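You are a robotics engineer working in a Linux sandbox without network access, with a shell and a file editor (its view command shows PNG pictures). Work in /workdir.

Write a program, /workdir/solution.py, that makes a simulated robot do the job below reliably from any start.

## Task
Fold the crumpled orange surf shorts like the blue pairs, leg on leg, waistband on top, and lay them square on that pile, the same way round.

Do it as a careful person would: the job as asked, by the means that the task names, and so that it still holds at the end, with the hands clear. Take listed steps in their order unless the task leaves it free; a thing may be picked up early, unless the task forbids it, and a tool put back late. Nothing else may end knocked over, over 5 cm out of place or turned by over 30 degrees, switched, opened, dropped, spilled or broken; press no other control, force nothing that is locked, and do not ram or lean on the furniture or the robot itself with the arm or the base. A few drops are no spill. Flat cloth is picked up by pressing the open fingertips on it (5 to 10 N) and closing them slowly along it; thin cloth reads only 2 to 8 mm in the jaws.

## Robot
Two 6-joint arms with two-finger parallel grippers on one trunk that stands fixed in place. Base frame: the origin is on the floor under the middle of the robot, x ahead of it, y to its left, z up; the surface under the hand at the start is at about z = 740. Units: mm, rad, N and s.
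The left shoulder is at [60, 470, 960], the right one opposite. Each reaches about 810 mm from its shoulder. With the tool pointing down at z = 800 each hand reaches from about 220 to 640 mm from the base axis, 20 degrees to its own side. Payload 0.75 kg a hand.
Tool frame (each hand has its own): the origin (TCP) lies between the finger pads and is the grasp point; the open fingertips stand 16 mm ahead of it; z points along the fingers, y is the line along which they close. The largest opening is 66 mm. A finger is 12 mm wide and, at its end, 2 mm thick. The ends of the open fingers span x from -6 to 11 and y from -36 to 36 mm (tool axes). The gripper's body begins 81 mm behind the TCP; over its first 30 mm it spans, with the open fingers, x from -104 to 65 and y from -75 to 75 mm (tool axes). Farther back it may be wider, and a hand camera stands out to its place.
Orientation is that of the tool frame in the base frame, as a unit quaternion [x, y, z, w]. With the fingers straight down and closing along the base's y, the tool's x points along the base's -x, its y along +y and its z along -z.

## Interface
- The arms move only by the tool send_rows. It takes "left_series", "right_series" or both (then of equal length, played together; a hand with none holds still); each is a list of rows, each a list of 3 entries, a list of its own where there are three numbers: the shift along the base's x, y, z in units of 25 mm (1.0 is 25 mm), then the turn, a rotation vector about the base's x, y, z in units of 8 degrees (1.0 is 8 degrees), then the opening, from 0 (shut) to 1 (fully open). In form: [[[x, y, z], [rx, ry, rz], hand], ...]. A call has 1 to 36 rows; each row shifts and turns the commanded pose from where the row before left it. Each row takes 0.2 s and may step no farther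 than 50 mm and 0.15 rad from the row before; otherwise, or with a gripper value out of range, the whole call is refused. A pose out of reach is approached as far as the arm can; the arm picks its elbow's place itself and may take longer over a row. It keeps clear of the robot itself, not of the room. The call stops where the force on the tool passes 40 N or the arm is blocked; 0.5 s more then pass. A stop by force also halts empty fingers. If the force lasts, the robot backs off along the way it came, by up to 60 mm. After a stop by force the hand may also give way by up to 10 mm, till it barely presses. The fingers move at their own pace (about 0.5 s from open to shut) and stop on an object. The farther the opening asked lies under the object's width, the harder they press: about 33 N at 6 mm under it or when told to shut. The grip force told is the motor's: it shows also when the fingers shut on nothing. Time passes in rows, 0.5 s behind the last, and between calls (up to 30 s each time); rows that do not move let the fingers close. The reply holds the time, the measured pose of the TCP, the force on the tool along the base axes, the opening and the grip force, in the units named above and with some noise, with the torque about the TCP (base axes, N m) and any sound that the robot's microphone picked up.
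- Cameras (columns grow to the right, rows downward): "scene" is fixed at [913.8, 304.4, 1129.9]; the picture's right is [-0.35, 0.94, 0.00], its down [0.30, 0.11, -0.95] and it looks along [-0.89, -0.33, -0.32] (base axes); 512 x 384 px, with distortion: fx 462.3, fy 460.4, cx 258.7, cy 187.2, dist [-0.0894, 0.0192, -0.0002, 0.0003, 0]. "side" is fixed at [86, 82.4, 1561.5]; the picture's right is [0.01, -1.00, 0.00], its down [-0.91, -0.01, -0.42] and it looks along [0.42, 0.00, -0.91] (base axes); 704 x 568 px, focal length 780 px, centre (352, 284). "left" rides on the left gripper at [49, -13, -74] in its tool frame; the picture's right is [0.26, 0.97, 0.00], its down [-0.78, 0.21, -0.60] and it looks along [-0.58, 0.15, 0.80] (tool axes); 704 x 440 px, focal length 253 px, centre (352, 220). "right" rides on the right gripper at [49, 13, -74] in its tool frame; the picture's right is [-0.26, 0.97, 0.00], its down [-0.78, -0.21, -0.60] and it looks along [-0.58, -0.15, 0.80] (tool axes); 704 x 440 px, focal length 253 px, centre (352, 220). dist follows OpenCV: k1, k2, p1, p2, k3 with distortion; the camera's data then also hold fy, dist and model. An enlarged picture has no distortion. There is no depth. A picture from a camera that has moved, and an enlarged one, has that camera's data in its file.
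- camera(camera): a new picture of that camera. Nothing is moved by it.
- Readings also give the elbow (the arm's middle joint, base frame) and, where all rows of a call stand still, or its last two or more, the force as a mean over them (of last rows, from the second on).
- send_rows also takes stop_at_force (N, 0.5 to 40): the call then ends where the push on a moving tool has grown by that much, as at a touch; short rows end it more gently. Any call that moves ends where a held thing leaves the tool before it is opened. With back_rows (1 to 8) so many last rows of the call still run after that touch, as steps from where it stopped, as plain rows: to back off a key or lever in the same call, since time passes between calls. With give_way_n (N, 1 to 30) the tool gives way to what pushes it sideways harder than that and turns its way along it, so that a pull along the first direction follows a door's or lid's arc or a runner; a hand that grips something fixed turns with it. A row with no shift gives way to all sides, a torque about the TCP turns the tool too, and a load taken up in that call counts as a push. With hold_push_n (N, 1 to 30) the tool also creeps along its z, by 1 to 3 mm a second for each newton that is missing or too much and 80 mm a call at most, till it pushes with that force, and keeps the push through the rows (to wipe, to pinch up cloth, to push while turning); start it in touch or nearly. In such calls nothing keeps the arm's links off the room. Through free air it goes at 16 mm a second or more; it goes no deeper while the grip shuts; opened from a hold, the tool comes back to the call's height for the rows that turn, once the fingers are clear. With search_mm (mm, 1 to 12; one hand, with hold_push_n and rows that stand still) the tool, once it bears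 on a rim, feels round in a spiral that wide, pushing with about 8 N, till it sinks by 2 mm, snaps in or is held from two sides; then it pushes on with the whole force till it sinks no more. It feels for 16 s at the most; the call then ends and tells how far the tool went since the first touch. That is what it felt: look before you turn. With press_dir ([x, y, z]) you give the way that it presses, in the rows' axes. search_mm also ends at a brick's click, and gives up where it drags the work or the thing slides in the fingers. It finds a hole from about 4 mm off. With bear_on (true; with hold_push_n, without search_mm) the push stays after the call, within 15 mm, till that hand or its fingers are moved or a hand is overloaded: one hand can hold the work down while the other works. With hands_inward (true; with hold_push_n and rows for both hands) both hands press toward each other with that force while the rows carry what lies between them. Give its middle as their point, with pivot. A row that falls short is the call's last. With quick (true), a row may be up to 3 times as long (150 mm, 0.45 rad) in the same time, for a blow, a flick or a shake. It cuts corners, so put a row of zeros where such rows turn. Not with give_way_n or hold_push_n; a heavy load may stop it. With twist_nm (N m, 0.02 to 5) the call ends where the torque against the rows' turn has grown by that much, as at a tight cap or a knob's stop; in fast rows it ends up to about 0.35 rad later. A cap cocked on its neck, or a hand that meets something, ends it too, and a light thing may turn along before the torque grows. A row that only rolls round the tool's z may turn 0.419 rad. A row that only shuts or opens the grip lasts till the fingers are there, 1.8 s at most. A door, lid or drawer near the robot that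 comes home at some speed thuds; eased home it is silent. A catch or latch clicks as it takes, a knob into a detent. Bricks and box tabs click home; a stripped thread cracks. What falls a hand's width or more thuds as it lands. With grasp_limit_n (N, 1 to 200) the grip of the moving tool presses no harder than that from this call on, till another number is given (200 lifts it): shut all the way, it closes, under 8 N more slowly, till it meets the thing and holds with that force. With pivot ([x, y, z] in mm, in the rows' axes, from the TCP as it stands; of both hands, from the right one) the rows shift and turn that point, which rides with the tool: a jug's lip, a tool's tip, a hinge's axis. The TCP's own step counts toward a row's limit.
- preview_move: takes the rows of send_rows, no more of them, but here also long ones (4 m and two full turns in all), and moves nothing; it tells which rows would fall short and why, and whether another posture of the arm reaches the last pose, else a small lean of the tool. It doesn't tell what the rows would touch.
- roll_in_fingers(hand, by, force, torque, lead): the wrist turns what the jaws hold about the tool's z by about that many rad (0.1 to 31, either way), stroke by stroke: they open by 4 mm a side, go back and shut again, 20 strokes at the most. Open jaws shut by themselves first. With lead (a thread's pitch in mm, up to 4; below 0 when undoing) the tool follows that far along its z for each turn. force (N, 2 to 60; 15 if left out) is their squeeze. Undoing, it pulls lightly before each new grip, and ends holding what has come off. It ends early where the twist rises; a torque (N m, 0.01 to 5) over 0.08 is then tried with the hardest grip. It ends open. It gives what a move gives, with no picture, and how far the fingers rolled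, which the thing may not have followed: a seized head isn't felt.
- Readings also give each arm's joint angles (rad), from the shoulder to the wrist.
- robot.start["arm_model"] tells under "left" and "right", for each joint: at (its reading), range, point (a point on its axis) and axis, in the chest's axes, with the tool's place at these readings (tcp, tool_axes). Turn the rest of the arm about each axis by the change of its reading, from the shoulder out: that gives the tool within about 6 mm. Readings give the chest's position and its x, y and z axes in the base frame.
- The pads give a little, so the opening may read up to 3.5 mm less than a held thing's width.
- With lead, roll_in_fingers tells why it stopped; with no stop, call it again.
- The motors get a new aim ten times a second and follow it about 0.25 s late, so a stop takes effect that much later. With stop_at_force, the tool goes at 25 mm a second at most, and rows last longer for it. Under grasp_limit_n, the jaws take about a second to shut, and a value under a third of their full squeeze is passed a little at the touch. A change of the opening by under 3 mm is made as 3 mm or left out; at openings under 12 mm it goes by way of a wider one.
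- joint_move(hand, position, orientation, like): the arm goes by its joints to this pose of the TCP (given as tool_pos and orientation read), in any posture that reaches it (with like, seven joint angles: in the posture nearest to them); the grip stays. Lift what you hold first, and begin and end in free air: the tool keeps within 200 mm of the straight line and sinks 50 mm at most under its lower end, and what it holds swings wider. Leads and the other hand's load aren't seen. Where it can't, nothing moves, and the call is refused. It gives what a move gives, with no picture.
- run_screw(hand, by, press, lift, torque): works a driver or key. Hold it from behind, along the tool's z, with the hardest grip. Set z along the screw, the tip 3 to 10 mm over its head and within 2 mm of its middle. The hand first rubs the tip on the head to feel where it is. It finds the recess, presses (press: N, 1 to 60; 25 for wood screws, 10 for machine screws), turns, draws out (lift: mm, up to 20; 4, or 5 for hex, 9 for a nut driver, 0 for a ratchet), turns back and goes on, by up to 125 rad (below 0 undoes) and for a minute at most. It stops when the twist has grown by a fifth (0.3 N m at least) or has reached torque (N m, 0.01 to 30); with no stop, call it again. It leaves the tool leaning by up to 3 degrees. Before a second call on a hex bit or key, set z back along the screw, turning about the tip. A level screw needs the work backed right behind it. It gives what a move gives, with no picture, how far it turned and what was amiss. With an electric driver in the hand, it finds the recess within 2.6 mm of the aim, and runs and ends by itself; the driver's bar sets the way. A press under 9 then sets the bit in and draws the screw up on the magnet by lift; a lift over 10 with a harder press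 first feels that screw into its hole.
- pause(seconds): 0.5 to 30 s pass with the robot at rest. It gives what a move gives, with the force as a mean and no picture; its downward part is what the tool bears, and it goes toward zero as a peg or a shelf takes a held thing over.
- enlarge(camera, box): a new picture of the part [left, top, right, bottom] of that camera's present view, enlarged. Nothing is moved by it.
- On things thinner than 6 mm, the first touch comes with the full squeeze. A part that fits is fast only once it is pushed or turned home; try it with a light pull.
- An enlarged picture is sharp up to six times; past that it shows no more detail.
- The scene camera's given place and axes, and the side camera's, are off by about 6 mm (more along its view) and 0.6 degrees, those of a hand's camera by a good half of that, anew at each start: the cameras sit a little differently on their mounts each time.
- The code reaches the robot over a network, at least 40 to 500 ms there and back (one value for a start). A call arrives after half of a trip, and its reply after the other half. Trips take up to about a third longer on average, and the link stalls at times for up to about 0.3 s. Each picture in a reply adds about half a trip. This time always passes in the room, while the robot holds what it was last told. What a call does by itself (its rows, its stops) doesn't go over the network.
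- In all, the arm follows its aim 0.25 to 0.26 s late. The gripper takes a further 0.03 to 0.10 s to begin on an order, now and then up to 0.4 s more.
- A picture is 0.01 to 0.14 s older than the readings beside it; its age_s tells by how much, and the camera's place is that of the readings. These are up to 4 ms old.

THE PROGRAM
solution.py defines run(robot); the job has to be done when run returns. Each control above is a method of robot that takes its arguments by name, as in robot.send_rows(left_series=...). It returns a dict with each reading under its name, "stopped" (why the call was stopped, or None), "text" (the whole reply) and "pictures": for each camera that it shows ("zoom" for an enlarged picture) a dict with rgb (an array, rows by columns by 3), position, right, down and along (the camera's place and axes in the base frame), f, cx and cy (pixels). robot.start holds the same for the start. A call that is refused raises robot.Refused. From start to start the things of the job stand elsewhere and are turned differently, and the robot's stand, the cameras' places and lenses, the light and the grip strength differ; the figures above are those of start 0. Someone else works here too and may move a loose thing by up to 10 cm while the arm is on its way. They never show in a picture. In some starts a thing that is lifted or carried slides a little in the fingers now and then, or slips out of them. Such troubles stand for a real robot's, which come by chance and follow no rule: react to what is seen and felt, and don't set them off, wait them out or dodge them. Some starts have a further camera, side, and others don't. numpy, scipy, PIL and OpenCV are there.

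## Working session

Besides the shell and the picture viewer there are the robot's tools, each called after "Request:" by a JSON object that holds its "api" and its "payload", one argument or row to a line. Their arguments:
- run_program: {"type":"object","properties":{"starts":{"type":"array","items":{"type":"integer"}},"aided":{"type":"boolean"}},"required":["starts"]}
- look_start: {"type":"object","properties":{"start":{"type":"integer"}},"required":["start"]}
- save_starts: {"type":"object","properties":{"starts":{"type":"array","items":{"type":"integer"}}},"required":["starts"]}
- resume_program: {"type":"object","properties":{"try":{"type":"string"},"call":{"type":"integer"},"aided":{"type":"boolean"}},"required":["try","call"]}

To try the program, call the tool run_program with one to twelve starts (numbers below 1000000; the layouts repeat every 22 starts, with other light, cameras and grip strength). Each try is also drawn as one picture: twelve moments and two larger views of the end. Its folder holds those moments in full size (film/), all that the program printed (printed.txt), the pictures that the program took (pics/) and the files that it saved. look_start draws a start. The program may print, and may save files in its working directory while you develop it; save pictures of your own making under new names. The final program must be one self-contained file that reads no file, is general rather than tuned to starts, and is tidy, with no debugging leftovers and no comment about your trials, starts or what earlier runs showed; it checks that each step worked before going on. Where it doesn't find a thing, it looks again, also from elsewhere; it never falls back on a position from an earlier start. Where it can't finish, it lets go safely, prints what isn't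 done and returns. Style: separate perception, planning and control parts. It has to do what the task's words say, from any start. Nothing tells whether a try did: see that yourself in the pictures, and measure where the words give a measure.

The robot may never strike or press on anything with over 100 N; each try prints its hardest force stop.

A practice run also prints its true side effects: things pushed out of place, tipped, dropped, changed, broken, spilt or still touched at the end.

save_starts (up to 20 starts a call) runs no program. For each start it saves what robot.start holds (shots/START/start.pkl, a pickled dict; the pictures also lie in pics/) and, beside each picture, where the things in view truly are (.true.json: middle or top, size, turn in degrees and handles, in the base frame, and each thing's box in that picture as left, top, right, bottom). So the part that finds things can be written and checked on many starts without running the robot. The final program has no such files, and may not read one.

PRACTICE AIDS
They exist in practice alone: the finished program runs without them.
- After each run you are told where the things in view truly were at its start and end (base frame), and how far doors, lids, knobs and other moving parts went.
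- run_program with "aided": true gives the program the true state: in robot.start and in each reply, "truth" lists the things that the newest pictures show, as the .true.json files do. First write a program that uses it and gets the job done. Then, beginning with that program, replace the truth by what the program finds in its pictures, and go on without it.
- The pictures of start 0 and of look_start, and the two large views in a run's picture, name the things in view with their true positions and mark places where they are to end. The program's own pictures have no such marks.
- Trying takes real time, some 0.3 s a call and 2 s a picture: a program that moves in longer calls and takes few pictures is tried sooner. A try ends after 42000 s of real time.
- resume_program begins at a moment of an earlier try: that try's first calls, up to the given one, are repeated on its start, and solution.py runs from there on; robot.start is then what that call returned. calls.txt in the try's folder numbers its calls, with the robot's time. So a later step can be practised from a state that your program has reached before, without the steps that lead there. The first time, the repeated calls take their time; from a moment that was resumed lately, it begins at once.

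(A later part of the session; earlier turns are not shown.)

```bash
cd /workdir && cat src/c_planning.py src/a_base.py
```

```text
# ------------------------------------------------------------------------------ planning

STRETCH = 586.0  # from the shoulder to the wrist, a little short of the arm's end
FULL_STRETCH = 594.0
LEAST_BEND = 10.0  # of the wrist; when it is straight, the forearm spins


@dataclass(frozen=True)
class Pose:
    """A hand's fingertips. At yaw 0 the fingers close along y. They lean from straight down
    by `out` away from the shoulder and by `across` to the left of that."""

    hand: str
    tip: np.ndarray
    yaw: float
    out: float = 0.0
    across: float = 0.0
    opening: float = 1.0

    @property
    def bearing(self):
        return angle_of(self.tip - SHOULDER[self.hand])

    @property
    def axes(self):
        lean = self.out * heading(self.bearing - 90) + self.across * heading(self.bearing)
        tilt, spin = Rotation.from_rotvec(np.radians([lean, self.yaw * UP])).as_matrix()
        return tilt @ spin * [-1, 1, -1]

    def but(self, **changes):
        return replace(self, **changes)

    def moved(self, shift, **changes):
        return replace(self, tip=self.tip + shift, **changes)

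    def leaning(self, toward, by):
        out, across, _ = by * heading(toward - self.bearing)
        return self.but(out=out, across=across)

    def pointing_at(self, point):
        way = point - self.tip
        return self.leaning(angle_of(way), np.degrees(np.arctan2(np.hypot(*way[:2]), -way[2])))

    def wrist(self, out):
        """How far out from the shoulder and how far above it the wrist is at that lean."""
        x, y, z = self.tip - SHOULDER[self.hand]
        lean = np.radians(np.hypot(out, self.across))
        per_degree = np.radians(1) * np.sinc(lean / np.pi) * WRIST
        r = np.hypot(np.hypot(x, y) - per_degree * out, per_degree * self.across)
        return r, z + WRIST * np.cos(lean)

    def stretch(self, out):
        """The wrist's distance from the shoulder; low down, the shoulder's stop adds to it."""
        r, z = self.wrist(out)
        return np.maximum(np.hypot(r, z), np.where(z < 60, np.hypot(r - 302.3, z - 46.8) + 296, 0))

    def in_reach(self, limit=STRETCH):
        """This pose, leaning out no more than the arm needs to get there."""
        if self.stretch(self.out) <= limit:
            return self
        outs = np.arange(self.out, 125, 0.25)
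        stretches = self.stretch(outs)
        return self.but(out=outs[np.argmax(stretches <= max(limit, stretches.min() + 2))])

    def reachable(self):
        pose = self.in_reach(FULL_STRETCH)
        r, z = pose.wrist(pose.out)
        forearm = np.degrees(np.arctan2(z, r) - np.arccos(min(np.hypot(r, z) / 606, 1)))
        return pose.stretch(pose.out) <= FULL_STRETCH and forearm + 90 - pose.out >= LEAST_BEND

    def level(self, roll=0.0):
        """This pose with both fingertips at one height, or the right one lower by `roll`. It
        leans along the pads to get there, and the yaw gives way to the reach."""
        off = wrap(2 * (self.yaw - self.bearing)) / 2
        for give in np.linspace(0, off, 12):
            for lean in range(0, 53, 2):
                yaw = self.yaw - give
                way = lean * heading(self.bearing + off - give) + roll * heading(yaw + 90)
                pose = self.but(yaw=yaw).leaning(angle_of(way), np.linalg.norm(way))
                if pose.stretch(pose.out) <= STRETCH:
                    return pose
        return pose

    def toward(self, other, share):
        names = ("tip", "yaw", "out", "across", "opening")
        return self.but(**{name: (1 - share) * getattr(self, name) + share * getattr(other, name)
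                           for name in names})


def pose_from_reading(reading, last):
    """The pose that the hand reads; the yaw's count of turns and the opening are from `last`."""
    axes = Rotation.from_quat(reading[last.hand + "_orientation"]).as_matrix()
    tip = np.array(reading[last.hand + "_tool_pos"]) + TIP * axes[:, 2]
    pose = last.but(tip=tip, yaw=0.0).pointing_at(tip + axes[:, 2])
    x, y, _ = pose.axes.T @ axes[:, 0]
    return pose.but(yaw=wrap(-np.degrees(np.arctan2(y, x)), last.yaw))


def row_between(start, end):
    a, b = start.axes, end.axes
    shift = end.tip - start.tip - TIP * (b[:, 2] - a[:, 2])
    turn = np.degrees(Rotation.from_matrix(b @ a.T).as_rotvec())
    return [(shift / 25).tolist(), (turn / 8).tolist(), float(np.clip(end.opening, 0, 1))]


def steps_between(starts, ends, count, pace):
    """At least `count` steps for each hand, none longer than `pace` plain rows."""
    while True:
        steps = {hand: [] for hand in starts}
        longest = 0.0
        for hand, last in starts.items():
            limit = max(STRETCH, last.stretch(last.out), ends[hand].stretch(ends[hand].out)) + 0.01
            for i in range(1, count + 1):
                pose = starts[hand].toward(ends[hand], i / count).in_reach(limit)
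                row = row_between(last, pose)
                longest = max(longest, np.linalg.norm(row[0]) / 1.98, np.linalg.norm(row[1]) / 1.06)
                steps[hand].append((pose, row))
                last = pose
        if longest <= pace:
            return steps
        count = max(count + 1, int(count * longest / pace))


@dataclass
class Grasp:
    """Where the fingers start to close, the way in to there, and how the hand shifts as they
    close. `correct` makes a better grasp from a close view, or None if it shows no cloth."""

    pose: Pose
    way_in: np.ndarray
    rake: np.ndarray = field(default_factory=lambda: np.zeros(3))
    correct: Callable = None

    def hover(self, height):
        return self.pose.moved(-self.way_in / abs(self.way_in[2]) * height).in_reach()

    def closing(self, share, rise=0.0):
        opening = self.pose.opening * (1 - share)
        return self.pose.moved(self.rake * share + rise * UP, opening=opening)


def slanted(pose):
    """A way in along the fingers and a little sideways, which keeps the cloth in view."""
    return pose.axes[:, 2] + 0.3 * pose.axes[:, 0] - 0.3 * UP


# Where the hands look from: the first pose, and others for a second look.
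TABLE_VIEWS = [Pose(LEFT, np.array(tip, float), yaw).pointing_at(np.array(spot, float))
               for tip, yaw, spot in (((250, 400, 1200), -25, (290, 60, 760)),
                                      ((280, 300, 1220), 0, (340, 200, 760)),
                                      ((280, 200, 1200), -25, (330, -100, 760)))]
PILE_PLACES = [np.array([295.0, y, 764]) for y in (-220, -100, -340)]
ASIDE = {LEFT: Pose(LEFT, np.array([330.0, 400, 960]), 0),
         RIGHT: Pose(RIGHT, np.array([330.0, -620, 1000]), 0)}


def sighting(hand, spot, yaw, distance, behind):
    """The pose from which the spot shows that far ahead of the fingertips and that far behind
    them, on the camera's side. The hand leans no more than it must."""
    pose = Pose(hand, spot, yaw)
    for out in range(60):
        pose = pose.but(out=out)
        pose = pose.but(tip=spot - pose.axes @ [behind, 0, distance])
        if pose.stretch(out) <= STRETCH:
            break
    return pose


def pile_view(near):
    """From high up, for a pile with that near left corner."""
    tip = offset(near, 0, -95, -158, 1200)
    return Pose(RIGHT, tip, 15).pointing_at(offset(near, 0, 25, -118, 760))


def watch_pose(pile):
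    """The camera looks along the pile's left edge, so that heights hardly shift what it sees."""
    return Pose(LEFT, pile.place(-45, -70, 1080), 55, 49, 24)


def plan_draw_nearer(heap):
    """Where to press on the heap and how to shift it for the right hand; None if it reaches."""
    if flat_distance(heap.hems, SHOULDER[RIGHT]) < 622:
        return None
    x = np.clip(heap.hems[0], 300, 325)
    y = SHOULDER[RIGHT][1] + np.sqrt(560 ** 2 - (x - SHOULDER[RIGHT][0]) ** 2)
    press = Pose(LEFT, offset(heap.hems, heap.turn, 132, 14, 737), 90)
    return press, np.array([x, y, heap.hems[2]]) - heap.hems


def spatula(corner_, turn, depth, z, opening=1.0):
    """The left hand, tipped over, with its lower fingertip that deep under the band's corner."""
    lean = np.radians(55)
    to_middle = 33 * opening * (np.cos(lean) * heading(turn - 90) + np.sin(lean) * UP)
    tip = offset(corner_, turn, 5, -depth, z) + to_middle
    return Pose(LEFT, tip, turn, opening=opening).leaning(turn - 90, 55)


def hems_grasp(tips, turn, z):
    """Both inner hems between the fingers. Where the hand has to lean over to get there, its
    lower finger rakes them toward the other one."""
    pose = Pose(RIGHT, offset(tips, turn, 24, 2, z), turn + 15)
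    level, rake = pose.level(), np.zeros(3)
    if np.hypot(level.out, level.across) <= 26 and abs(level.yaw - pose.yaw) < 1:
        pose = level.moved(max(0, 54 * level.axes[:, 2] @ heading(turn) - 5) * heading(turn))
    else:
        pose = pose.in_reach()
        slope = abs(pose.axes[2, 1])
        rake = 14 * min(1, slope / 0.3) * heading(turn + 105) - 31 * slope * UP
        pose = pose.but(out=pose.moved(rake).in_reach().out).moved((33 * slope + 1) * UP)

    def correct(view):
        seen = HEM_TIPS.close_up(view, tips, turn)
        return None if seen is None else hems_grasp(seen, turn, z)

    return Grasp(pose, slanted(pose), rake, correct)


# How far the waistband is from the pile's left edge: as the shorts are laid leg on leg, with
# their hems on the pile, and once their hip has been drawn clear of it.
GAP_LAID, GAP_DRAWN = 335.0, 385.0
SPAN = 392.0  # from the hand at the waistband to the one at the hems


def hands_along(pile, out=250, z=1150, yaw=-90):
    """The hands that carry the waistband and the hems, that far out from where they lay them."""
    x, y = min(pile.near[0] + 15 + out, 705), pile.near[1] - 18 + GAP_LAID
    return (Pose(LEFT, np.array([x, y, z]), yaw, opening=0).leaning(-90, 45),
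            Pose(RIGHT, np.array([x, y - SPAN, z + 25]), 85, opening=0))


def plan_leg_on_leg(pile):
    """Out, and down toward the robot, which draws the hanging shorts flat."""
    return [(rows, *hands_along(pile, *place)) for rows, *place in (
        (3, 385, 1085), (3, 350, 1000), (8, 85, 815, -70), (4, 0, 760, -45))]


def plan_wipe(half, pile):
    """Where the left hand holds the shorts down, and where the right one's strokes start and
    end: one aslant and one down the leg. They keep to the part that lies on the pile."""
    pile_edge = half.place(0, 190, 0)[1] - pile.place(190, 0, 0)[1]
    start = Pose(RIGHT, half.place(max(360, pile_edge + 38), 195, 762), half.turn + 120).level()
    pin = Pose(LEFT, half.place(150, 95, 722), 90).level()
    ends = [start.moved(85 * heading(half.turn - course)).level() for course in (60, 90)]
    return pin, start, ends


# The line across the hips: how far down from the waistband the hands take it, at the leg-on-leg
# fold and at the side seam, and how far inside that seam.
FOLD_AT, HIP_AT = 252.0, 277.0
HIP_INSET = 46.0


def fold_grasp(edge):
    """The leg-on-leg fold at that point, one finger on the table beside it."""
    pose = Pose(LEFT, offset(edge, 0, 12, 0, 731), 90, opening=0.7).level()

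    def correct(view):
        seen = edge_point(view, edge, 180)
        return None if seen is None else fold_grasp(seen)

    return Grasp(pose, slanted(pose), 10 * heading(pose.yaw - 90), correct)


def hip_grasp(edge, half, z):
    """Both legs just inside the side seam, which runs through about that point. Where the
    waistband slants up from the fold they are taken lower, or the shorts would fold narrower."""
    down = HIP_AT - 0.7 * np.clip(half.down(half.band_end), -18, 12)
    edge = edge + (down - half.down(edge - [HIP_INSET, 0, 0])) * heading(half.turn - 76)
    pose = Pose(RIGHT, offset(edge, 0, -HIP_INSET, 0, z), 0).level()

    def correct(view):
        seen = edge_point(view, edge, 0)
        return None if seen is None else hip_grasp(seen, half, z)

    return Grasp(pose, pose.axes[:, 2] - 0.3 * UP, correct=correct)


SLANT = 42.0  # the left arm reaches the pile's near corner only, so the shorts land turned
LAY_ALONG = 92.0


def hands_across(fold, span, turn, low):
    """The hands that carry the fold across the hips; the right one is lower by `low`."""
    while not Pose(LEFT, fold, 0).reachable():
        fold = fold + [0, 2, 0]
    hip = offset(fold, turn, 25 - low, -span, fold[2] - low)
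    return (Pose(LEFT, fold, turn, opening=0),
            Pose(RIGHT, hip, turn - 90, opening=0).leaning(turn, 25 - low))


def plan_hang(fold, span, pile):
    top = np.array([pile.near[0] + 45, fold[1] + 40, 1065])
    return [(3, *hands_across(offset(fold, 0, 10, 15, 900), span, 90, 25)),
            (5, *hands_across(top, span, 90, 25))]


def plan_lay(span, pile):
    """The legs touch down first; drawn toward the robot, the waistband comes to lie on them."""
    end, turn = pile.place(LAY_ALONG, -8, 0), pile.turn + SLANT
    return [(rows, *hands_across(offset(end, turn, back, 0, z), span, turn, low))
            for rows, back, z, low in ((10, 255, 1075, 25), (3, 245, 985, 25), (6, 120, 900, 15),
                                       (4, 45, 850, 5), (3, 0, 822, 0))]


# The folded shorts are towed by their hip corner. They follow straight when the hand pulls along
# PULL in their own axes. The more the pull bends from that toward the robot, the faster they
# turn, till at FULL_BEND they swing round the middle of their left edge.
PULL = 225.0
FULL_BEND, SWING_BEND = 63.0, 70.0
SWING_RADIUS = 225.0
TOW_HEIGHT = 805.0


@dataclass(frozen=True)
class Packet:
    """The folded shorts in tow: the grip, and the near and far ends of their left edge."""

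    grip: np.ndarray
    near: np.ndarray
    far: np.ndarray

    @classmethod
    def laid(cls, grip, span, turn):
        near = offset(grip, turn, -30, span + 18, 0)
        return cls(grip, near, near + FOLD_AT * heading(turn))

    @property
    def turn(self):
        return angle_of(self.far - self.near)

    def placed(self, grip, near, growth=1.0):
        """With the grip and the near corner there; the far corner turns along with them."""
        swing = angle_of(near - grip) - angle_of(self.near - self.grip)
        return Packet(grip, near, near + growth * (self.far - self.near)[:2] @ axes_at(swing))

    def towed(self, distance, bend):
        """After the hand has gone that far with that bend. As the cloth swings, it slackens
        across and is drawn out along."""
        share = min(1, np.sin(np.radians(bend)) / np.sin(np.radians(FULL_BEND)))
        swing = -np.degrees(share * distance / SWING_RADIUS)
        course = self.turn + PULL - bend + swing / 2
        grip = self.grip + distance * np.sinc(swing / 360) * heading(course)
        slack = np.exp(swing / 1000)
        near = grip + slack * (self.near - self.grip)[:2] @ axes_at(swing)
        return self.placed(grip, near, 1 / slack)

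    def seen_at(self, grip, near, far):
        """Put right by the grip as read, and by the corners where they fit the shorts' shape."""
        if near is None or not 165 < flat_distance(near, grip) < 265:
            return self.placed(grip, self.near + grip - self.grip)
        if far is None or not 205 < flat_distance(near, far) < 320:
            return self.placed(grip, near)
        return Packet(grip, near, far)

    def misses(self, pile):
        """How far it is off along the pile, across it and in its turn, in units of what will do."""
        near, far, grip = pile.measure(np.array([self.near, self.far, self.grip]))
        along = 0.65 * (grip[0] - 32) + 0.35 * (far[0] - 275)
        across = (near[1] + far[1]) / 2 - 13
        return np.array([along / 6, across / 4.5, (self.turn - pile.turn) / 1.5])

    def hand(self, pile, lead):
        lean = np.clip((pile.measure(self.grip)[0] - 60) / 6, 0, 30)
        pose = Pose(RIGHT, self.grip + lead, self.turn - 90, opening=0)
        return pose.leaning(self.turn, lean).in_reach()


def plan_tow(packet, pile):
    """The packet at every few millimetres of the hand's way. A swing aims the shorts, a pull
    brings them onto the pile and a second swing squares them. Cloth cannot be pushed, so a last
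    short pull is kept in reserve."""
    reserve = 0.4 * max(0, packet.turn - pile.turn)

    def stretches(aim, pull, swing, last, pull_bend, swing_bend):
        return (aim, SWING_BEND), (pull, pull_bend), (swing, swing_bend), (last, pull_bend)

    def costs(values):
        end = packet
        for stretch in stretches(*values):
            end = end.towed(*stretch)
        aim, _, _, last, pull_bend, swing_bend = values
        return [*end.misses(pile), aim / 120, (last - reserve) / 15,
                pull_bend / 25, (swing_bend - SWING_BEND) / 15]

    best = least_squares(costs, [10, 40, 60, 1, -1, SWING_BEND], x_scale=[4, 4, 4, 4, 2, 2],
                         bounds=([0, 0, 0, 0, -35, 60], [200, 300, 350, 100, 0, 84])).x
    way = [packet]
    for distance, bend in stretches(*best):
        count = round(distance / 4)
        for _ in range(count):
            way.append(way[-1].towed(distance / count, bend))
    return way


def first_stretch(way):
    """A few points on the first part of that way; the nearer its end, the shorter the part."""
    last = min(len(way) - 1, int(np.clip(0.6 * len(way), 6, 13)))
    return way[last:0:-4][::-1]


def plan_spread(lie, pile):
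    """Where to press on the legs' outer corner, and the stroke that draws it to the pile's edge."""
    short = min(-lie.over["right"], 45)
    spot = pile.place(lie.hems - 50, PILE_SIZE[1] + lie.over["right"] - 32, 760)
    return Pose(RIGHT, spot, pile.turn - 90, opening=0.5), (short + 8) * heading(pile.turn - 95)


def plan_centre(lie, pile):
    """Where to press on the upper flap, and the stroke that draws it to the pile's middle. The
    fingers pull at its leading end; the arm gives some way before the cloth follows."""
    along, course, give = (85, 180, 17) if lie.ahead > 0 else (185, -10, 11)
    stroke = (min(abs(lie.ahead), 30) + give) * heading(pile.turn + course)
    return Pose(RIGHT, pile.place(along, 100, 775), pile.turn), stroke
"""Fold the orange surf shorts leg on leg, then across, and lay them on the blue pile.

1. The left hand takes the middle of the waistband and the right hand both inner hems. Lifted
   so, the shorts fall leg on leg, and they are drawn out flat on the table.
2. One hand holds them down while the other wipes the legs smooth.
3. Both hands take them across the hips and lay them down legs first, aslant on the pile.
4. The right hand tows them square onto the pile, while the left hand's camera watches.
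5. Where an edge is still off, the open fingertips stroke it into place.

Lengths are in mm and angles in degrees, in the base frame.
"""
import re
from copy import copy
from dataclasses import dataclass, field, replace
from typing import Callable

import cv2
import numpy as np
from scipy.optimize import least_squares
from scipy.spatial.transform import Rotation

LEFT, RIGHT = "left", "right"
HANDS = (LEFT, RIGHT)
SHOULDER = {LEFT: np.array([60.0, 470, 960]), RIGHT: np.array([60.0, -470, 960])}
TABLE = 740.0
TIP = 16.0  # from the TCP to the fingertips
WRIST = 215.7  # from the wrist to the fingertips
UP = np.array([0.0, 0, 1])


class Failed(Exception):
    """A step did not work; the message says what is not done."""


def heading(angle):
    return np.array([np.cos(np.radians(angle)), np.sin(np.radians(angle)), 0.0])


def axes_at(turn):
    """Ahead and to the left, for a thing that is turned by that much."""
    return np.array([heading(turn), heading(turn + 90)])


def angle_of(vector):
    return float(np.degrees(np.arctan2(vector[1], vector[0])))


def wrap(angle, centre=0.0):
    return (angle - centre + 180) % 360 - 180 + centre


def at_height(point, z):
    return np.array([point[0], point[1], z], float)


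def offset(point, turn, ahead, left, z):
    return at_height(point + ahead * heading(turn) + left * heading(turn + 90), z)


def flat_distance(a, b):
    return float(np.hypot(a[0] - b[0], a[1] - b[1]))
```

```bash
cd /workdir && cat src/b_perception.py
```

```text
# ---------------------------------------------------------------------------- perception

# The open fingertips in the left camera's picture (the right one's is its mirror image): the
# corner's usual pixel, its depth, the outline around it and a pixel that closes the outline.
FINGERTIPS = (
    ((270, 146), 92.7, [(-28, 3), (0, 0), (-1, 24), (-14, 46)], (-70, 70)),
    ((436, 187), 103.0, [(28, 20), (0, 0), (-11, 20), (-7, 42)], (60, 90)),
)


class View:
    """A hand camera's picture. shift puts right where the camera is said to be; the table's
    near edge is expected at x = edge."""

    def __init__(self, picture, shift, edge):
        self.rgb = np.asarray(picture["rgb"])
        self.axes = np.array([picture[name] for name in ("right", "down", "along")], float)
        self.position = np.array(picture["position"]) + shift @ self.axes
        self.edge = edge
        self.focal = picture["f"]
        self.centre = np.array([picture["cx"], picture["cy"]]) - 0.5

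    def turned(self, turn):
        view = copy(self)
        view.axes = self.axes @ turn.T
        return view

    def pixels(self, points):
        local = (np.asarray(points) - self.position) @ self.axes.T
        return self.centre + self.focal * local[..., :2] / np.maximum(local[..., 2:], 1)

    def points(self, pixels, z):
        """Where the rays through these pixels meet the level z."""
        rays = np.c_[(pixels - self.centre) / self.focal, np.ones(len(pixels))] @ self.axes
        return self.position + rays * (z - self.position[2]) / np.minimum(rays[:, 2:], -0.05)

    def on_table(self, colour, least):
        """The pixels of that colour, but for specks under `least` wide, and their places."""
        mask = colour(self.rgb).astype(np.uint8)
        v, u = np.nonzero(cv2.morphologyEx(mask, cv2.MORPH_OPEN, np.ones((least, least))))
        return (v, u), self.points(np.c_[u, v], TABLE)

    def near_edge(self, y):
        """Where the wood begins at these y; where it is hidden, a little short of the guess."""
        places = self.on_table(wood, 5)[1]
        places = places[np.abs(places[:, 0] - self.edge + 5) < 40]
        if not len(places):
            return self.edge - 18
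        places = places[np.argsort(places[:, 0])]
        strips, first = np.unique(np.round(places[:, 1] / 20), return_index=True)
        return np.interp(y, 20 * strips, places[first, 0])

    def patches(self, colour):
        """Labels the patches of that colour on the table; the floor tiles are orange too."""
        pixels, places = self.on_table(colour, 3)
        mask = np.zeros(self.rgb.shape[:2], np.uint8)
        mask[pixels] = places[:, 0] > self.near_edge(places[:, 1]) + 1
        return cv2.connectedComponents(mask, connectivity=4)[1]

    def turn_onto(self, seen, true):
        """The turn of the camera that brings the points as seen onto their true places."""
        rays = [np.asarray(points) - self.position for points in (true, seen)]
        rays = [ray / np.linalg.norm(ray, axis=1, keepdims=True) for ray in rays]
        return Rotation.align_vectors(*rays)[0].as_matrix()


def mount_shift(hand, pictures):
    """How far a hand's camera sits off its mount, in its own axes, told by the fingertips."""
    light = np.log(np.max([np.asarray(p["rgb"]).max(axis=2) for p in pictures], axis=0) + 25.0)
    light = light.astype(np.float32)[:, ::1 if hand == LEFT else -1]
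    focal, centre = pictures[0]["f"], np.array([pictures[0]["cx"], pictures[0]["cy"]])
    rows, sides = [], []
    for (u, v), depth, line, closing in FINGERTIPS:
        inside, band = np.zeros((2, 121, 121), np.uint8)
        cv2.fillPoly(inside, [np.array(line + [closing]) + 60], 1)
        cv2.polylines(band, [np.array(line) + 60], False, 1, 6)
        bright, dark = band * (1 - inside), band * inside
        kernel = (bright / bright.sum() - dark / dark.sum()).astype(np.float32)
        score = cv2.matchTemplate(light[v - 88:v + 89, u - 88:u + 89].copy(), kernel, cv2.TM_CCORR)
        offset = np.array(np.unravel_index(score.argmax(), score.shape))[::-1] - 28
        slope = ((u, v) + offset - centre) / focal
        rows += [[1, 0, -slope[0]], [0, 1, -slope[1]]]
        sides += list(-offset * depth / focal)
    shift = np.linalg.lstsq(np.array(rows), np.array(sides), rcond=None)[0]
    return shift * [1 if hand == LEFT else -1, 1, 1]


def channels(rgb):
    return np.moveaxis(cv2.GaussianBlur(rgb, (3, 3), 0).astype(np.float32) + 1, 2, 0)


def paleness(red, green, blue_):
    """The share of green in each pixel, against the share that it has in the wood."""
    ratio = green / red
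    tan = ratio[(ratio > 0.62) & (ratio < 0.95) & (red > 80) & (blue_ < 0.9 * green)]
    return ratio / (np.median(tan) if tan.size > 1000 else 0.75)


def orange(rgb):
    """Pixels much redder than the wood; sunlit cloth, whose red is clipped, looks paler."""
    red, green, blue_ = channels(rgb)
    limit = 0.77 + 0.13 * np.clip((red - 240) / 15, 0, 1)
    return (paleness(red, green, blue_) < limit) & (red > 75)


def wood(rgb):
    red, green, blue_ = channels(rgb)
    tan = (np.abs(paleness(red, green, blue_) - 1) < 0.09) & (blue_ < 0.9 * green)
    return tan & (red > 75) & (red < 245)


def blue(rgb):
    red, green, blue_ = channels(rgb)
    return (blue_ > 1.45 * red) & (blue_ > 1.15 * green) & (blue_ > 45)


def outline(view, colour, around, radius):
    """The outline, at the height of `around`, of the patch of that colour that lies there."""
    labels = view.patches(colour)
    grid = np.mgrid[-1:1:41j, -1:1:41j, 0:0:1j].reshape(3, -1).T
    u, v = view.pixels(around + radius * grid[np.linalg.norm(grid, axis=1) < 1]).astype(int).T
    within = (u >= 0) & (u < labels.shape[1]) & (v >= 0) & (v < labels.shape[0])
    votes = np.bincount(labels[v[within], u[within]], minlength=2)[1:]
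    if votes.max() < 15:
        return None
    patch = (labels == 1 + votes.argmax()).astype(np.uint8)
    rim = max(cv2.findContours(patch, cv2.RETR_EXTERNAL, cv2.CHAIN_APPROX_NONE)[0], key=len)
    return view.points(rim[:, 0].astype(float), around[2])


def rim_near(view, colour, around, radius):
    """The part of that outline within the radius, or None."""
    rim = outline(view, colour, around, radius)
    if rim is None:
        return None
    rim = rim[np.linalg.norm(rim - around, axis=1) < radius]
    return rim if len(rim) > 15 else None


def corner(rim, first, second):
    """Where the outline's tangents that face these two headings meet."""
    normals = np.array([heading(first)[:2], heading(second)[:2]])
    return at_height(np.linalg.solve(normals, (rim[:, :2] @ normals.T).max(axis=0)), rim[0, 2])


def farthest(rim, angle):
    return rim[np.argmax(rim @ heading(angle))]


def area(rim):
    return cv2.contourArea(rim[:, :2].astype(np.float32))


@dataclass(frozen=True)
class Landmark:
    """A corner of a coloured thing: the headings that its two sides face, and its height."""

    colour: Callable
    faces: tuple
    z: float

    def on(self, rim, turn):
        return corner(rim, self.faces[0] + turn, self.faces[1] + turn)

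    def overall(self, view, around, turn):
        """The corner of the whole patch that lies around there."""
        rim = outline(view, self.colour, at_height(around, self.z), 220)
        return None if rim is None else self.on(rim, turn)

    def close_up(self, view, guess, turn):
        """The corner near the guess; the search follows it a little way."""
        seen = None
        for radius in (140, 70, 70):
            rim = rim_near(view, self.colour, at_height(guess, self.z), radius)
            if rim is not None:
                guess = seen = self.on(rim, turn)
        return seen


WAIST_TIP = Landmark(orange, (60, 120), 761)
HEM_TIPS = Landmark(orange, (160, 210), 751)
FOLD_END = Landmark(orange, (90, 180), 752)
BAND_END = Landmark(orange, (20, 90), 755)
HEM_END = Landmark(orange, (5, -85), 780)
PILE_NEAR = Landmark(blue, (90, 180), 764)
PILE_FAR = Landmark(blue, (0, 90), 770)
PILE_HIP = Landmark(blue, (180, 258), 764)
PACKET_NEAR = Landmark(orange, (90, 180), 786)
PACKET_FAR = Landmark(orange, (15, 90), 796)


@dataclass(frozen=True)
class Heap:
    """The crumpled shorts: the waistband points to the left and the hems to the robot."""

    waist: np.ndarray
    hems: np.ndarray

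    @property
    def turn(self):
        return angle_of(self.waist - self.hems) - 53


def find_heap(view, around):
    rims = [outline(view, orange, at_height(around, mark.z), 200) for mark in (WAIST_TIP, HEM_TIPS)]
    if any(rim is None for rim in rims) or not 30e3 < area(rims[0]) < 110e3:
        return None
    turn = 0.0
    for _ in range(4):
        heap = Heap(WAIST_TIP.on(rims[0], turn), HEM_TIPS.on(rims[1], turn))
        turn = heap.turn
    return heap


# The corner where the waistband is doubled over, seen from above in the heap's own axes: the
# fold, the tip and the band's upper edge; and some points around it that have to be cloth.
BAND_CORNER = np.array([(-22, -30), (-11, -15), (0, 0), (8, -2), (18, -9), (27, -23)], float)
BAND_CLOTH = np.array([(0, -5), (0, -15), (12, -15), (-8, -17), (-28, 5), (-15, 5)], float)
BAND_HEIGHT = 33.0


def find_band_corner(view, guess, turn, reach):
    """Fits that corner to the picture's edges, within reach of the guess and at its height."""
    margin, count = 80, 4 * reach + 1  # in cells of half a millimetre
    steps = np.arange(-2 * reach - margin, 2 * reach + margin + 1) / 2
    places = guess + np.stack(np.meshgrid(steps, steps, indexing="ij"), -1) @ axes_at(turn)
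    plan = cv2.remap(view.rgb, view.pixels(places).astype(np.float32), None, cv2.INTER_LINEAR,
                     borderMode=cv2.BORDER_REPLICATE)
    light = cv2.GaussianBlur(np.log(plan + 20.0), (0, 0), 1.2)
    slope = np.stack(np.gradient(light, axis=(0, 1)), -1)

    def mean_at(values, points):
        cells = np.round(2 * points + margin).astype(int)
        return np.mean([values[i:i + count, j:j + count] for i, j in cells], axis=0)

    score = 0.0
    for a, b in zip(BAND_CORNER, BAND_CORNER[1:]):
        normal = np.array([a[1] - b[1], b[0] - a[0]]) / flat_distance(a, b)
        contrast = np.minimum(np.linalg.norm(slope @ normal, axis=2), 0.08)
        score += flat_distance(a, b) * mean_at(contrast, np.linspace(a, b, 15))
    score *= mean_at(orange(plan), BAND_CLOTH) ** 2
    i, j = np.unravel_index(score.argmax(), score.shape)
    return places[i + margin, j + margin] if score.max() > 3 else None


@dataclass(frozen=True)
class Half:
    """The shorts leg on leg, waistband to the left, the fold toward the robot: the waistband's
    ends at the fold and away from it, and the outer corner of the hems."""

    fold_end: np.ndarray
    band_end: np.ndarray
    hem_end: np.ndarray

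    @classmethod
    def expected_at(cls, fold_end):
        return cls(fold_end, fold_end + [185, 0, 0], fold_end + [255, -455, 0])

    @property
    def turn(self):
        return angle_of(self.hem_end - self.fold_end) + 57.5

    @property
    def side(self):
        return flat_distance(self.band_end, self.hem_end)

    @property
    def in_shape(self):
        return (140 < flat_distance(self.fold_end, self.band_end) < 225 and 380 < self.side < 540
                and 470 < flat_distance(self.fold_end, self.hem_end) < 620)

    def place(self, down, out, z):
        """The point that far down from the waistband and that far out from the fold."""
        return offset(self.fold_end, self.turn, out, -down, z)

    def down(self, point):
        return (point - self.fold_end) @ heading(self.turn - 90)

    def moved(self, shift):
        return Half(self.fold_end + shift, self.band_end + shift, self.hem_end + shift)


def edge_point(view, guess, facing):
    """Where the cloth's edge crosses the line that runs through the guess along that heading."""
    rim = rim_near(view, orange, guess, 75)
    if rim is None:
        return None
    rim = rim[np.abs((rim - guess) @ heading(facing + 90)) < 10]
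    return guess + ((rim - guess) @ heading(facing)).max() * heading(facing) if len(rim) else None


PILE_SIZE = (278.0, 317.0)
PILE_HIP_ACROSS = 280.0


@dataclass(frozen=True)
class Pile:
    """The pile: the near end of its left edge, which is the leg-on-leg fold, how it is turned,
    and where its near right corner was seen."""

    near: np.ndarray
    turn: float
    hip: np.ndarray

    @classmethod
    def through(cls, near, far, hip):
        """The pile that fits these three corners best; None if they are not of its shape."""
        shape = np.array([(0, 0), (PILE_SIZE[0], 0), (0, -PILE_HIP_ACROSS)])
        seen = np.array([near, far, hip])
        (xx, xy), (yx, yy) = (shape - shape.mean(axis=0)).T @ seen[:, :2]
        turn = angle_of((xx + yy, xy - yx))
        origins = seen - shape @ axes_at(turn)
        origin = at_height(origins.mean(axis=0), PILE_NEAR.z)
        fits = all(flat_distance(origin, other) < 25 for other in origins)
        return cls(origin, turn, hip) if fits else None

    @property
    def far(self):
        return self.place(PILE_SIZE[0], 0, PILE_FAR.z)

    @property
    def hip_error(self):
        """How far off the right hand reads at that corner, turned as it is when it tows."""
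        return self.hip - self.place(0, PILE_HIP_ACROSS, self.hip[2])

    def place(self, along, across, z):
        """The point that far along the left edge and that far to the right of it."""
        return offset(self.near, self.turn, along, -across, z)

    def measure(self, points):
        return (points - self.near) @ axes_at(self.turn).T * [1, -1]

    def moved(self, shift):
        return Pile(self.near + shift, self.turn, self.hip + shift)


def find_pile(view, around):
    """Roughly, its near left, far left and near right corners; or None."""
    marks = (PILE_NEAR, PILE_FAR, PILE_HIP)
    rims = [outline(view, blue, at_height(around, mark.z), 220) for mark in marks]
    if any(rim is None for rim in rims) or area(rims[0]) < 35e3:
        return None
    return [mark.on(rim, 0) for mark, rim in zip(marks, rims)]


def camera_turn(view, pile):
    """How the camera is truly turned, told by the ends of the pile's left edge; or None."""
    guess, turn = find_pile(view, pile.place(139, 120, 0)), np.eye(3)
    if guess is None:
        return None
    for _ in range(3):
        turned = view.turned(turn)
        seen = [mark.close_up(turned, point, pile.turn)
                for mark, point in zip((PILE_NEAR, PILE_FAR), guess)]
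        if any(point is None for point in seen):
            return None
        guess = [pile.near, pile.far]
        turn = turned.turn_onto(seen, guess) @ turn
    return turn


def packet_corner(view, mark, guess, turn, pile):
    """A left corner of the folded shorts; it hangs lower where it is off the pile."""
    for radius in (100, 70):
        z = np.interp(pile.measure(guess)[1], [-70, 0], [755, mark.z])
        rim = rim_near(view, orange, at_height(guess, z), radius)
        if rim is None:
            return None
        tip = farthest(rim, turn + np.mean(mark.faces))
        guess = mark.on(rim[np.linalg.norm(rim - tip, axis=1) < 55], turn)
    return guess


@dataclass(frozen=True)
class Lie:
    """How the folded shorts lie: how far they reach out over each edge of the pile, and how far
    along it the hems are."""

    over: dict
    hems: float

    @property
    def narrow(self):
        """How much the shorts lack at the right edge or in their width."""
        return -self.over["right"] - min(0, self.over["left"])

    @property
    def ahead(self):
        """How far the shorts lie beyond the middle of the pile's length."""
        return (self.over["far"] - self.over["near"]) / 2

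    @property
    def faults(self):
        over = self.over
        sizes = {"length": over["near"] + over["far"], "width": over["left"] + over["right"]}
        return ([f"{edge} edge by {by:.0f} mm" for edge, by in over.items() if not -25 <= by <= 15]
                + [f"{name} by {by:.0f} mm" for name, by in sizes.items() if abs(by) > 25])


def find_lie(view, pile):
    """The legs, the folds and the waistband are each measured at their own height."""
    rims = [outline(view, orange, pile.place(130, 140, z), 100) for z in (780, 787, 805)]
    if any(rim is None for rim in rims):
        return None
    legs, folds, band = (pile.measure(rim) for rim in rims)
    legs = legs[legs[:, 0] > 80]
    if not len(legs):
        return None
    outer = legs[:, 1].max()
    return Lie({"near": -folds[:, 0].min(), "far": band[:, 0].max() - PILE_SIZE[0],
                "left": -folds[:, 1].min(), "right": outer - PILE_SIZE[1]},
               legs[legs[:, 1] > outer - 35, 0].max())
```

```bash
cd /workdir && cat src/d_control.py; cat ms.py; cat ev.py; cat exp/back.py; cat exp/nudge.py
```

```text
# ------------------------------------------------------------------------------- control


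class Arms:
    """Moves the hands through poses and keeps track of where they are commanded to be."""

    def __init__(self, robot):
        self.robot = robot
        self.reading = robot.start
        self.aim = {hand: pose_from_reading(robot.start, Pose(hand, UP, 0.0)) for hand in HANDS}
        self.mount = {hand: np.zeros(3) for hand in HANDS}
        self.table_edge = -np.inf

    def opening(self, hand):
        return self.reading[hand + "_opening"]

    def tip(self, hand):
        return pose_from_reading(self.reading, self.aim[hand]).tip

    def picture(self, hand):
        return self.robot.camera(camera=hand)["pictures"][hand]

    def look(self, hand):
        return View(self.picture(hand), self.mount[hand], self.table_edge)

    def move(self, *legs, quick=False, **options):
        """Each leg is a least number of rows and the poses at its end. False if it was stopped."""
        legs = list(legs)
        for _ in range(len(legs) + 2):
            steps, owners = self._plan(legs, 2 if quick else 1)
            ended = self._play(steps, quick=quick, **options)
            if ended is None:
                return True
            stop = self.reading["stopped"]
            if stop and "left the tool" not in stop:
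                return False
            legs = legs[owners[ended] + (not stop):]
            if not legs:
                return True
        return False

    def _plan(self, legs, pace):
        now = {pose.hand: self.aim[pose.hand] for leg in legs for pose in leg[1:]}
        steps, owners = {hand: [] for hand in now}, []
        for number, (count, *poses) in enumerate(legs):
            ends = {**now, **{pose.hand: pose.in_reach(FULL_STRETCH) for pose in poses}}
            for hand, more in steps_between(now, ends, count, pace).items():
                steps[hand] += more
            owners += [number] * len(more)
            now = {hand: steps[hand][-1][0] for hand in now}
        return steps, owners

    def _play(self, steps, **options):
        """Sends the steps; returns the one at which the robot ended early, or None."""
        for first in range(0, len(next(iter(steps.values()))), 36):
            part = {hand: some[first:first + 36] for hand, some in steps.items()}
            series = {hand + "_series": [row for _, row in some] for hand, some in part.items()}
            self.reading = self.robot.send_rows(**series, **options)
            notes = [str(note) for name, note in self.reading.items()
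                     if note and (name == "stopped" or "out of reach" in name)]
            if notes:
                number = re.search(r"row (\d+)", " ".join(notes))
                row = min(int(number.group(1)) if number else 1, *map(len, part.values())) - 1
                for hand, some in part.items():
                    self.aim[hand] = pose_from_reading(self.reading, some[row][0])
                return first + row
            self.aim.update({hand: some[-1][0] for hand, some in part.items()})
        return None

    def lowest(self, hand):
        """The height of the lower fingertip, as read."""
        pose = pose_from_reading(self.reading, self.aim[hand])
        return pose.tip[2] - self.opening(hand) / 2 * abs(pose.axes[2, 1])

    def feel_table(self, pose):
        """Steps down from the pose till the hand stays behind; the height that it reads there."""
        self.move((3, pose))
        heights = [self.lowest(pose.hand)]
        for step in range(1, 10):
            self.move((1, pose.moved(-7 * step * UP)))
            heights.append(self.lowest(pose.hand))
            if heights[-2] - heights[-1] < 3 and heights[-1] < TABLE + 20:
                return (heights[-2] + heights[-1]) / 2
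        return None

    def creep(self, poses, lag=np.zeros(3)):
        """Through the poses and exactly to the last; returns how far the aim has to lead."""
        for pose in poses[:-1]:
            self.move((2, pose.moved(lag)))
            lag = lag + np.clip(pose.tip - self.tip(pose.hand), -7, 7)
        for _ in range(8):
            self.move((2, poses[-1].moved(lag)))
            error = poses[-1].tip - self.tip(poses[-1].hand)
            off = np.abs(error) > [2.2, 3, 1.6]
            if not off.any():
                break
            lag = lag + off * np.sign(error) * np.clip(np.abs(error), 3, 8)
        return lag

    def home_in(self, hand, mark, guess, turn, height=130, yaw=0):
        """Goes over a landmark and looks, until it is seen where it was expected. If it is not
        there, the hand looks from higher up."""
        def look_from(distance, behind):
            pose = sighting(hand, at_height(guess, mark.z), yaw, distance, behind)
            self.move((1, pose), quick=True)
            return self.look(hand)

        for tolerance in (20, 20, 30, 40, 50):
            seen = mark.close_up(look_from(height, 25), guess, turn)
            if seen is not None and flat_distance(seen, guess) < tolerance:
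                return seen
            guess = mark.overall(look_from(330, -60), guess, turn) if seen is None else seen
            if guess is None:
                break
        return None

    def close_in(self, grasp, heights=(95, 42)):
        """Comes down to the grasp in stages and corrects it by what the hand's camera sees."""
        self.move((1, grasp.hover(heights[0] + 50)), (1, grasp.hover(heights[0])), quick=True)
        stage = 0
        for _ in range(5):
            last, grasp = grasp, grasp.correct(self.look(grasp.pose.hand))
            if grasp is None:
                break
            change = flat_distance(last.pose.tip, grasp.pose.tip)
            if stage == 1 and change < 12:
                return grasp
            stage = 0 if change > 50 else 1
            self.move((1, grasp.hover(heights[stage] + 45)), (2, grasp.hover(heights[stage])))
        return None

    def levelled(self, grasp):
        """Rocks the open fingertips on the cloth; the grasp with which both bear alike."""
        pose, rolls, torques = grasp.pose, np.linspace(7, -7, 5), []
        self.move((2, replace(grasp, pose=pose.level(rolls[0])).hover(12)))
        for roll in rolls:
            self.move((2, pose.level(roll)))
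            torques.append(self.reading[pose.hand + "_ft_torque"] @ heading(pose.yaw))
        roll = np.interp((torques[0] + torques[-1]) / 2, np.maximum.accumulate(torques), rolls)
        grasp = replace(grasp, pose=pose.level(roll if torques[-1] - torques[0] > 0.2 else 0))
        self.move((2, grasp.hover(35)))
        return grasp

    def pinch(self, *grasps):
        """From a hover: down, and slowly shut. What the arms trail by is made up for."""
        grasps = [replace(g, pose=g.pose.moved(np.clip(
            self.aim[g.pose.hand].tip - self.tip(g.pose.hand), -8, 8) * [1, 1, 0])) for g in grasps]
        shutting = [(min(1, i / 6), 2 * (i % 2)) for i in range(1, 10)] + [(1, 5)]
        return self.move((2, *[g.hover(12) for g in grasps]), (2, *[g.pose for g in grasps]),
                         *[(1, *[g.closing(*stage) for g in grasps]) for stage in shutting])

    def draw(self, press, shift):
        """Presses the open fingertips on the cloth and slides it over the table."""
        start, end = press.level(), press.moved(shift).level()
        self.move((1, start.moved(120 * UP)), quick=True)
        self.move((2, start.moved(50 * UP)), (4, start), (int(np.linalg.norm(shift) / 18) + 1, end),
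                  (1, end.moved(4 * UP)), (3, end.moved(90 * UP)))

    def wipe(self, pin, start, ends):
        """One hand holds the cloth down while the other strokes it, once to each end."""
        legs = [(2, pin.moved(50 * UP), start.moved(55 * UP))]
        for end in ends:
            onward = heading(angle_of(end.tip - start.tip))
            legs += [(3, pin, start), (7, end), (1, end.moved(8 * onward + 12 * UP)),
                     (2, end.moved(15 * onward + 70 * UP)), (2, start.moved(55 * UP))]
        self.move((1, pin.moved(120 * UP), start.moved(110 * UP)), quick=True)
        self.move(*legs[:-1], (2, pin.moved(12 * UP)), (2, pin.moved(90 * UP)))

    def holds(self, hand, least=1.2):
        return self.aim[hand].opening < 0.1 and self.opening(hand) > least

    def let_go(self, height=TABLE + 25):
        """Lowers what the hands hold to that height, opens them and takes them clear."""
        held = [pose for hand, pose in self.aim.items() if self.holds(hand)]
        low = [pose.but(tip=at_height(pose.tip, min(pose.tip[2], height))) for pose in held]
        if low:
            self.move((4, *low), (3, *[pose.but(opening=0.7) for pose in low]))
        clear = [pose.but(tip=at_height(pose.tip, max(pose.tip[2], height + 100)), opening=1)
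                 for pose in self.aim.values()]
        self.move((3, *clear))
"""ms.py RUN: how the shorts lie at the end, from the first and last views over the pile and the pile's true place"""
import sys,glob,json,types,numpy as np
from tools import load
S=types.ModuleType('S'); sys.modules['S']=S; exec(''.join(open(f).read() for f in sorted(glob.glob('tmp/src_044/[a-e]_*.py'))),S.__dict__)
def true_pile(start):
    l=start%22; c=np.array([486. if l==13 else 436., -360 if l in(3,21,13) else -310 if l in(9,17,19,20) else -410,764]); n=c-139*S.heading(1)+158.5*S.heading(91); return S.Pile(n,1.,n+280*S.heading(-89))
if __name__=='__main__':
  for d in sorted(glob.glob(f'runs/{sys.argv[1]}_start*')):
    s=int(d.split('start')[1]); P=true_pile(s)
    F=[f for f in sorted(glob.glob(d+'/pics/*right.png')) if json.load(open(f[:-4]+'.json'))['position'][2]>1150]
    V=lambda f:S.View(load(f),np.zeros(3),P.near[0]-42)
    first=[f for f in F if int(f[-13:-10])<32][-1]; T=S.camera_turn(V(first),P); out=[]
    for f in F:
        if int(f[-13:-10])>60:
            v=V(f).turned(T); lie=S.find_lie(v,P); K=S.packet_corner(v,S.PACKET_NEAR,P.place(15,10,0),1,P)
            out.append(' '.join('%4.0f'%x for x in lie.over.values())+' K %3.0f %3.0f'%tuple(P.measure(K)))
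    print(s,'%2d'%(s%22),' -> '.join(out))
"""ev.py RUN starts: the last view over the pile, put right by the pile as seen at the start, with the pile's outline"""
import sys
from tools import *
from ms import true_pile,S
ims=[];labs=[]
for R in [d for d in sorted(glob.glob(f'runs/{sys.argv[1]}_start*')) if not sys.argv[2:] or d.split('start')[1] in sys.argv[2:]]:
    s=int(R.split('start')[1]); P=true_pile(s)
    F=[f for f in sorted(glob.glob(R+'/pics/*right.png')) if json.load(open(f[:-4]+'.json'))['position'][2]>1150]
    V=lambda f:S.View(load(f),np.zeros(3),P.near[0]-42); T=S.camera_turn(V([f for f in F if int(f[-13:-10])<32][-1]),P); p=load(F[-1])
    for k in('right','down','along'): p[k]=T@p[k]
    lie=S.find_lie(V(F[-1]).turned(T),P); x,y=P.near[:2].astype(int); im=rect(p,790,(x-45,x+325),(y-355,y+40),1.0,False)
    q=np.array([P.place(a,b,0)[:2] for a,b in((0,0),(278,0),(278,317),(0,317))]); cv2.polylines(im,[np.round(np.c_[y+40-q[:,1],x+325-q[:,0]]).astype(np.int32)],True,(255,255,255),1)
    ims.append(im); labs.append(f'{s} '+(' '.join('%.0f'%v for v in lie.over.values()) if lie else '-'))
mont(ims,'tmp/a2.png',4,ims[0].shape[1],labs)


np.set_printoptions(suppress=True, precision=0, linewidth=200)
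I = lambda v: ' '.join('%.0f' % x for x in np.ravel(v))
def run(robot):
    a = Arms(robot); c = np.array(CENTRE + [764.]); n = c - 139 * heading(1) + 158.5 * heading(91); pile = Pile(n, 1., n + 280 * heading(-89))
    a.aim[RIGHT] = pose_from_reading(robot.start, Pose(RIGHT, UP, -90., opening=0)); a.aim[RIGHT] = a.aim[RIGHT].moved(-5 * UP)
    def truth(tag, T):
        t = [x for x in T if x['name'].startswith('orange')][0]
        print(tag, 'tip', I(pile.measure(a.tip(RIGHT))), 'mid', I(pile.measure(np.array(t['centre']))), '| corners', ', '.join(I(pile.measure(np.array(p))) for p in t['corners']), '| own', ', '.join(I(pile.measure(np.array(p))) for p in t['own_corners'] + [t['neck']]), 'top', t['top_z'])
    truth('start', robot.camera(camera=LEFT)['truth'])
    a.move((3, a.aim[RIGHT].moved(BACK * heading(COURSE) + RISE * UP)))
    truth('back', robot.camera(camera=LEFT)['truth'])
    down = a.aim[RIGHT].moved((-13 - RISE) * UP); ajar = down.but(opening=0.45)
    a.move((2, down), (2, ajar.moved([-6, 0, 2])), (3, ajar.moved([-12, 0, 70])))
    a.move((1, pile_view(pile.near), ASIDE[LEFT]), quick=True); truth('end', robot.camera(camera=RIGHT)['truth'])


np.set_printoptions(suppress=True, precision=0, linewidth=200)
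I = lambda v: ' '.join('%.0f' % x for x in np.ravel(v))
def run(robot):
    a = Arms(robot); c = np.array(CENTRE + [764.]); n = c - 139 * heading(1) + 158.5 * heading(91); pile = Pile(n, 1., n + 280 * heading(-89))
    def show(tag):
        a.move((1, pile_view(pile.near)), quick=True); T = robot.camera(camera=RIGHT)['truth']
        t = [x for x in T if x['name'].startswith('orange')][0]; b = [(x['centre'][:2], x['yaw']) for x in T if 'blue' in x['name']]
        print(tag, 'mid', I(pile.measure(np.array(t['centre']))), '| corners', ', '.join(I(pile.measure(np.array(p))) for p in t['corners']), '| own', ', '.join(I(pile.measure(np.array(p))) for p in t['own_corners'] + [t['neck']]), 'top', t['top_z'], b)
    show('start')
    for along, across, z, yaw, opening, course, d in NUDGES:
        start = Pose(RIGHT, pile.place(along, across, z), yaw, opening=opening).level(); end = start.moved(d * heading(1 + course)).level()
        a.move((1, start.moved(120 * UP)), quick=True); a.move((2, start.moved(50 * UP)), (4, start)); p0 = a.tip(RIGHT); f0 = a.reading['right_force']
        a.move((int(abs(d) / 18) + 1, end)); p1 = a.tip(RIGHT); f1 = a.reading['right_force']; a.move((1, end.moved(4 * UP)), (3, end.moved(90 * UP)))
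        print('  tip', I(pile.measure(p0)), I(p0[2]), 'F', I(f0), '->', I(pile.measure(p1)), I(p1[2]), 'F', I(f1))
        show(str((along, across, z, course, d)))
```

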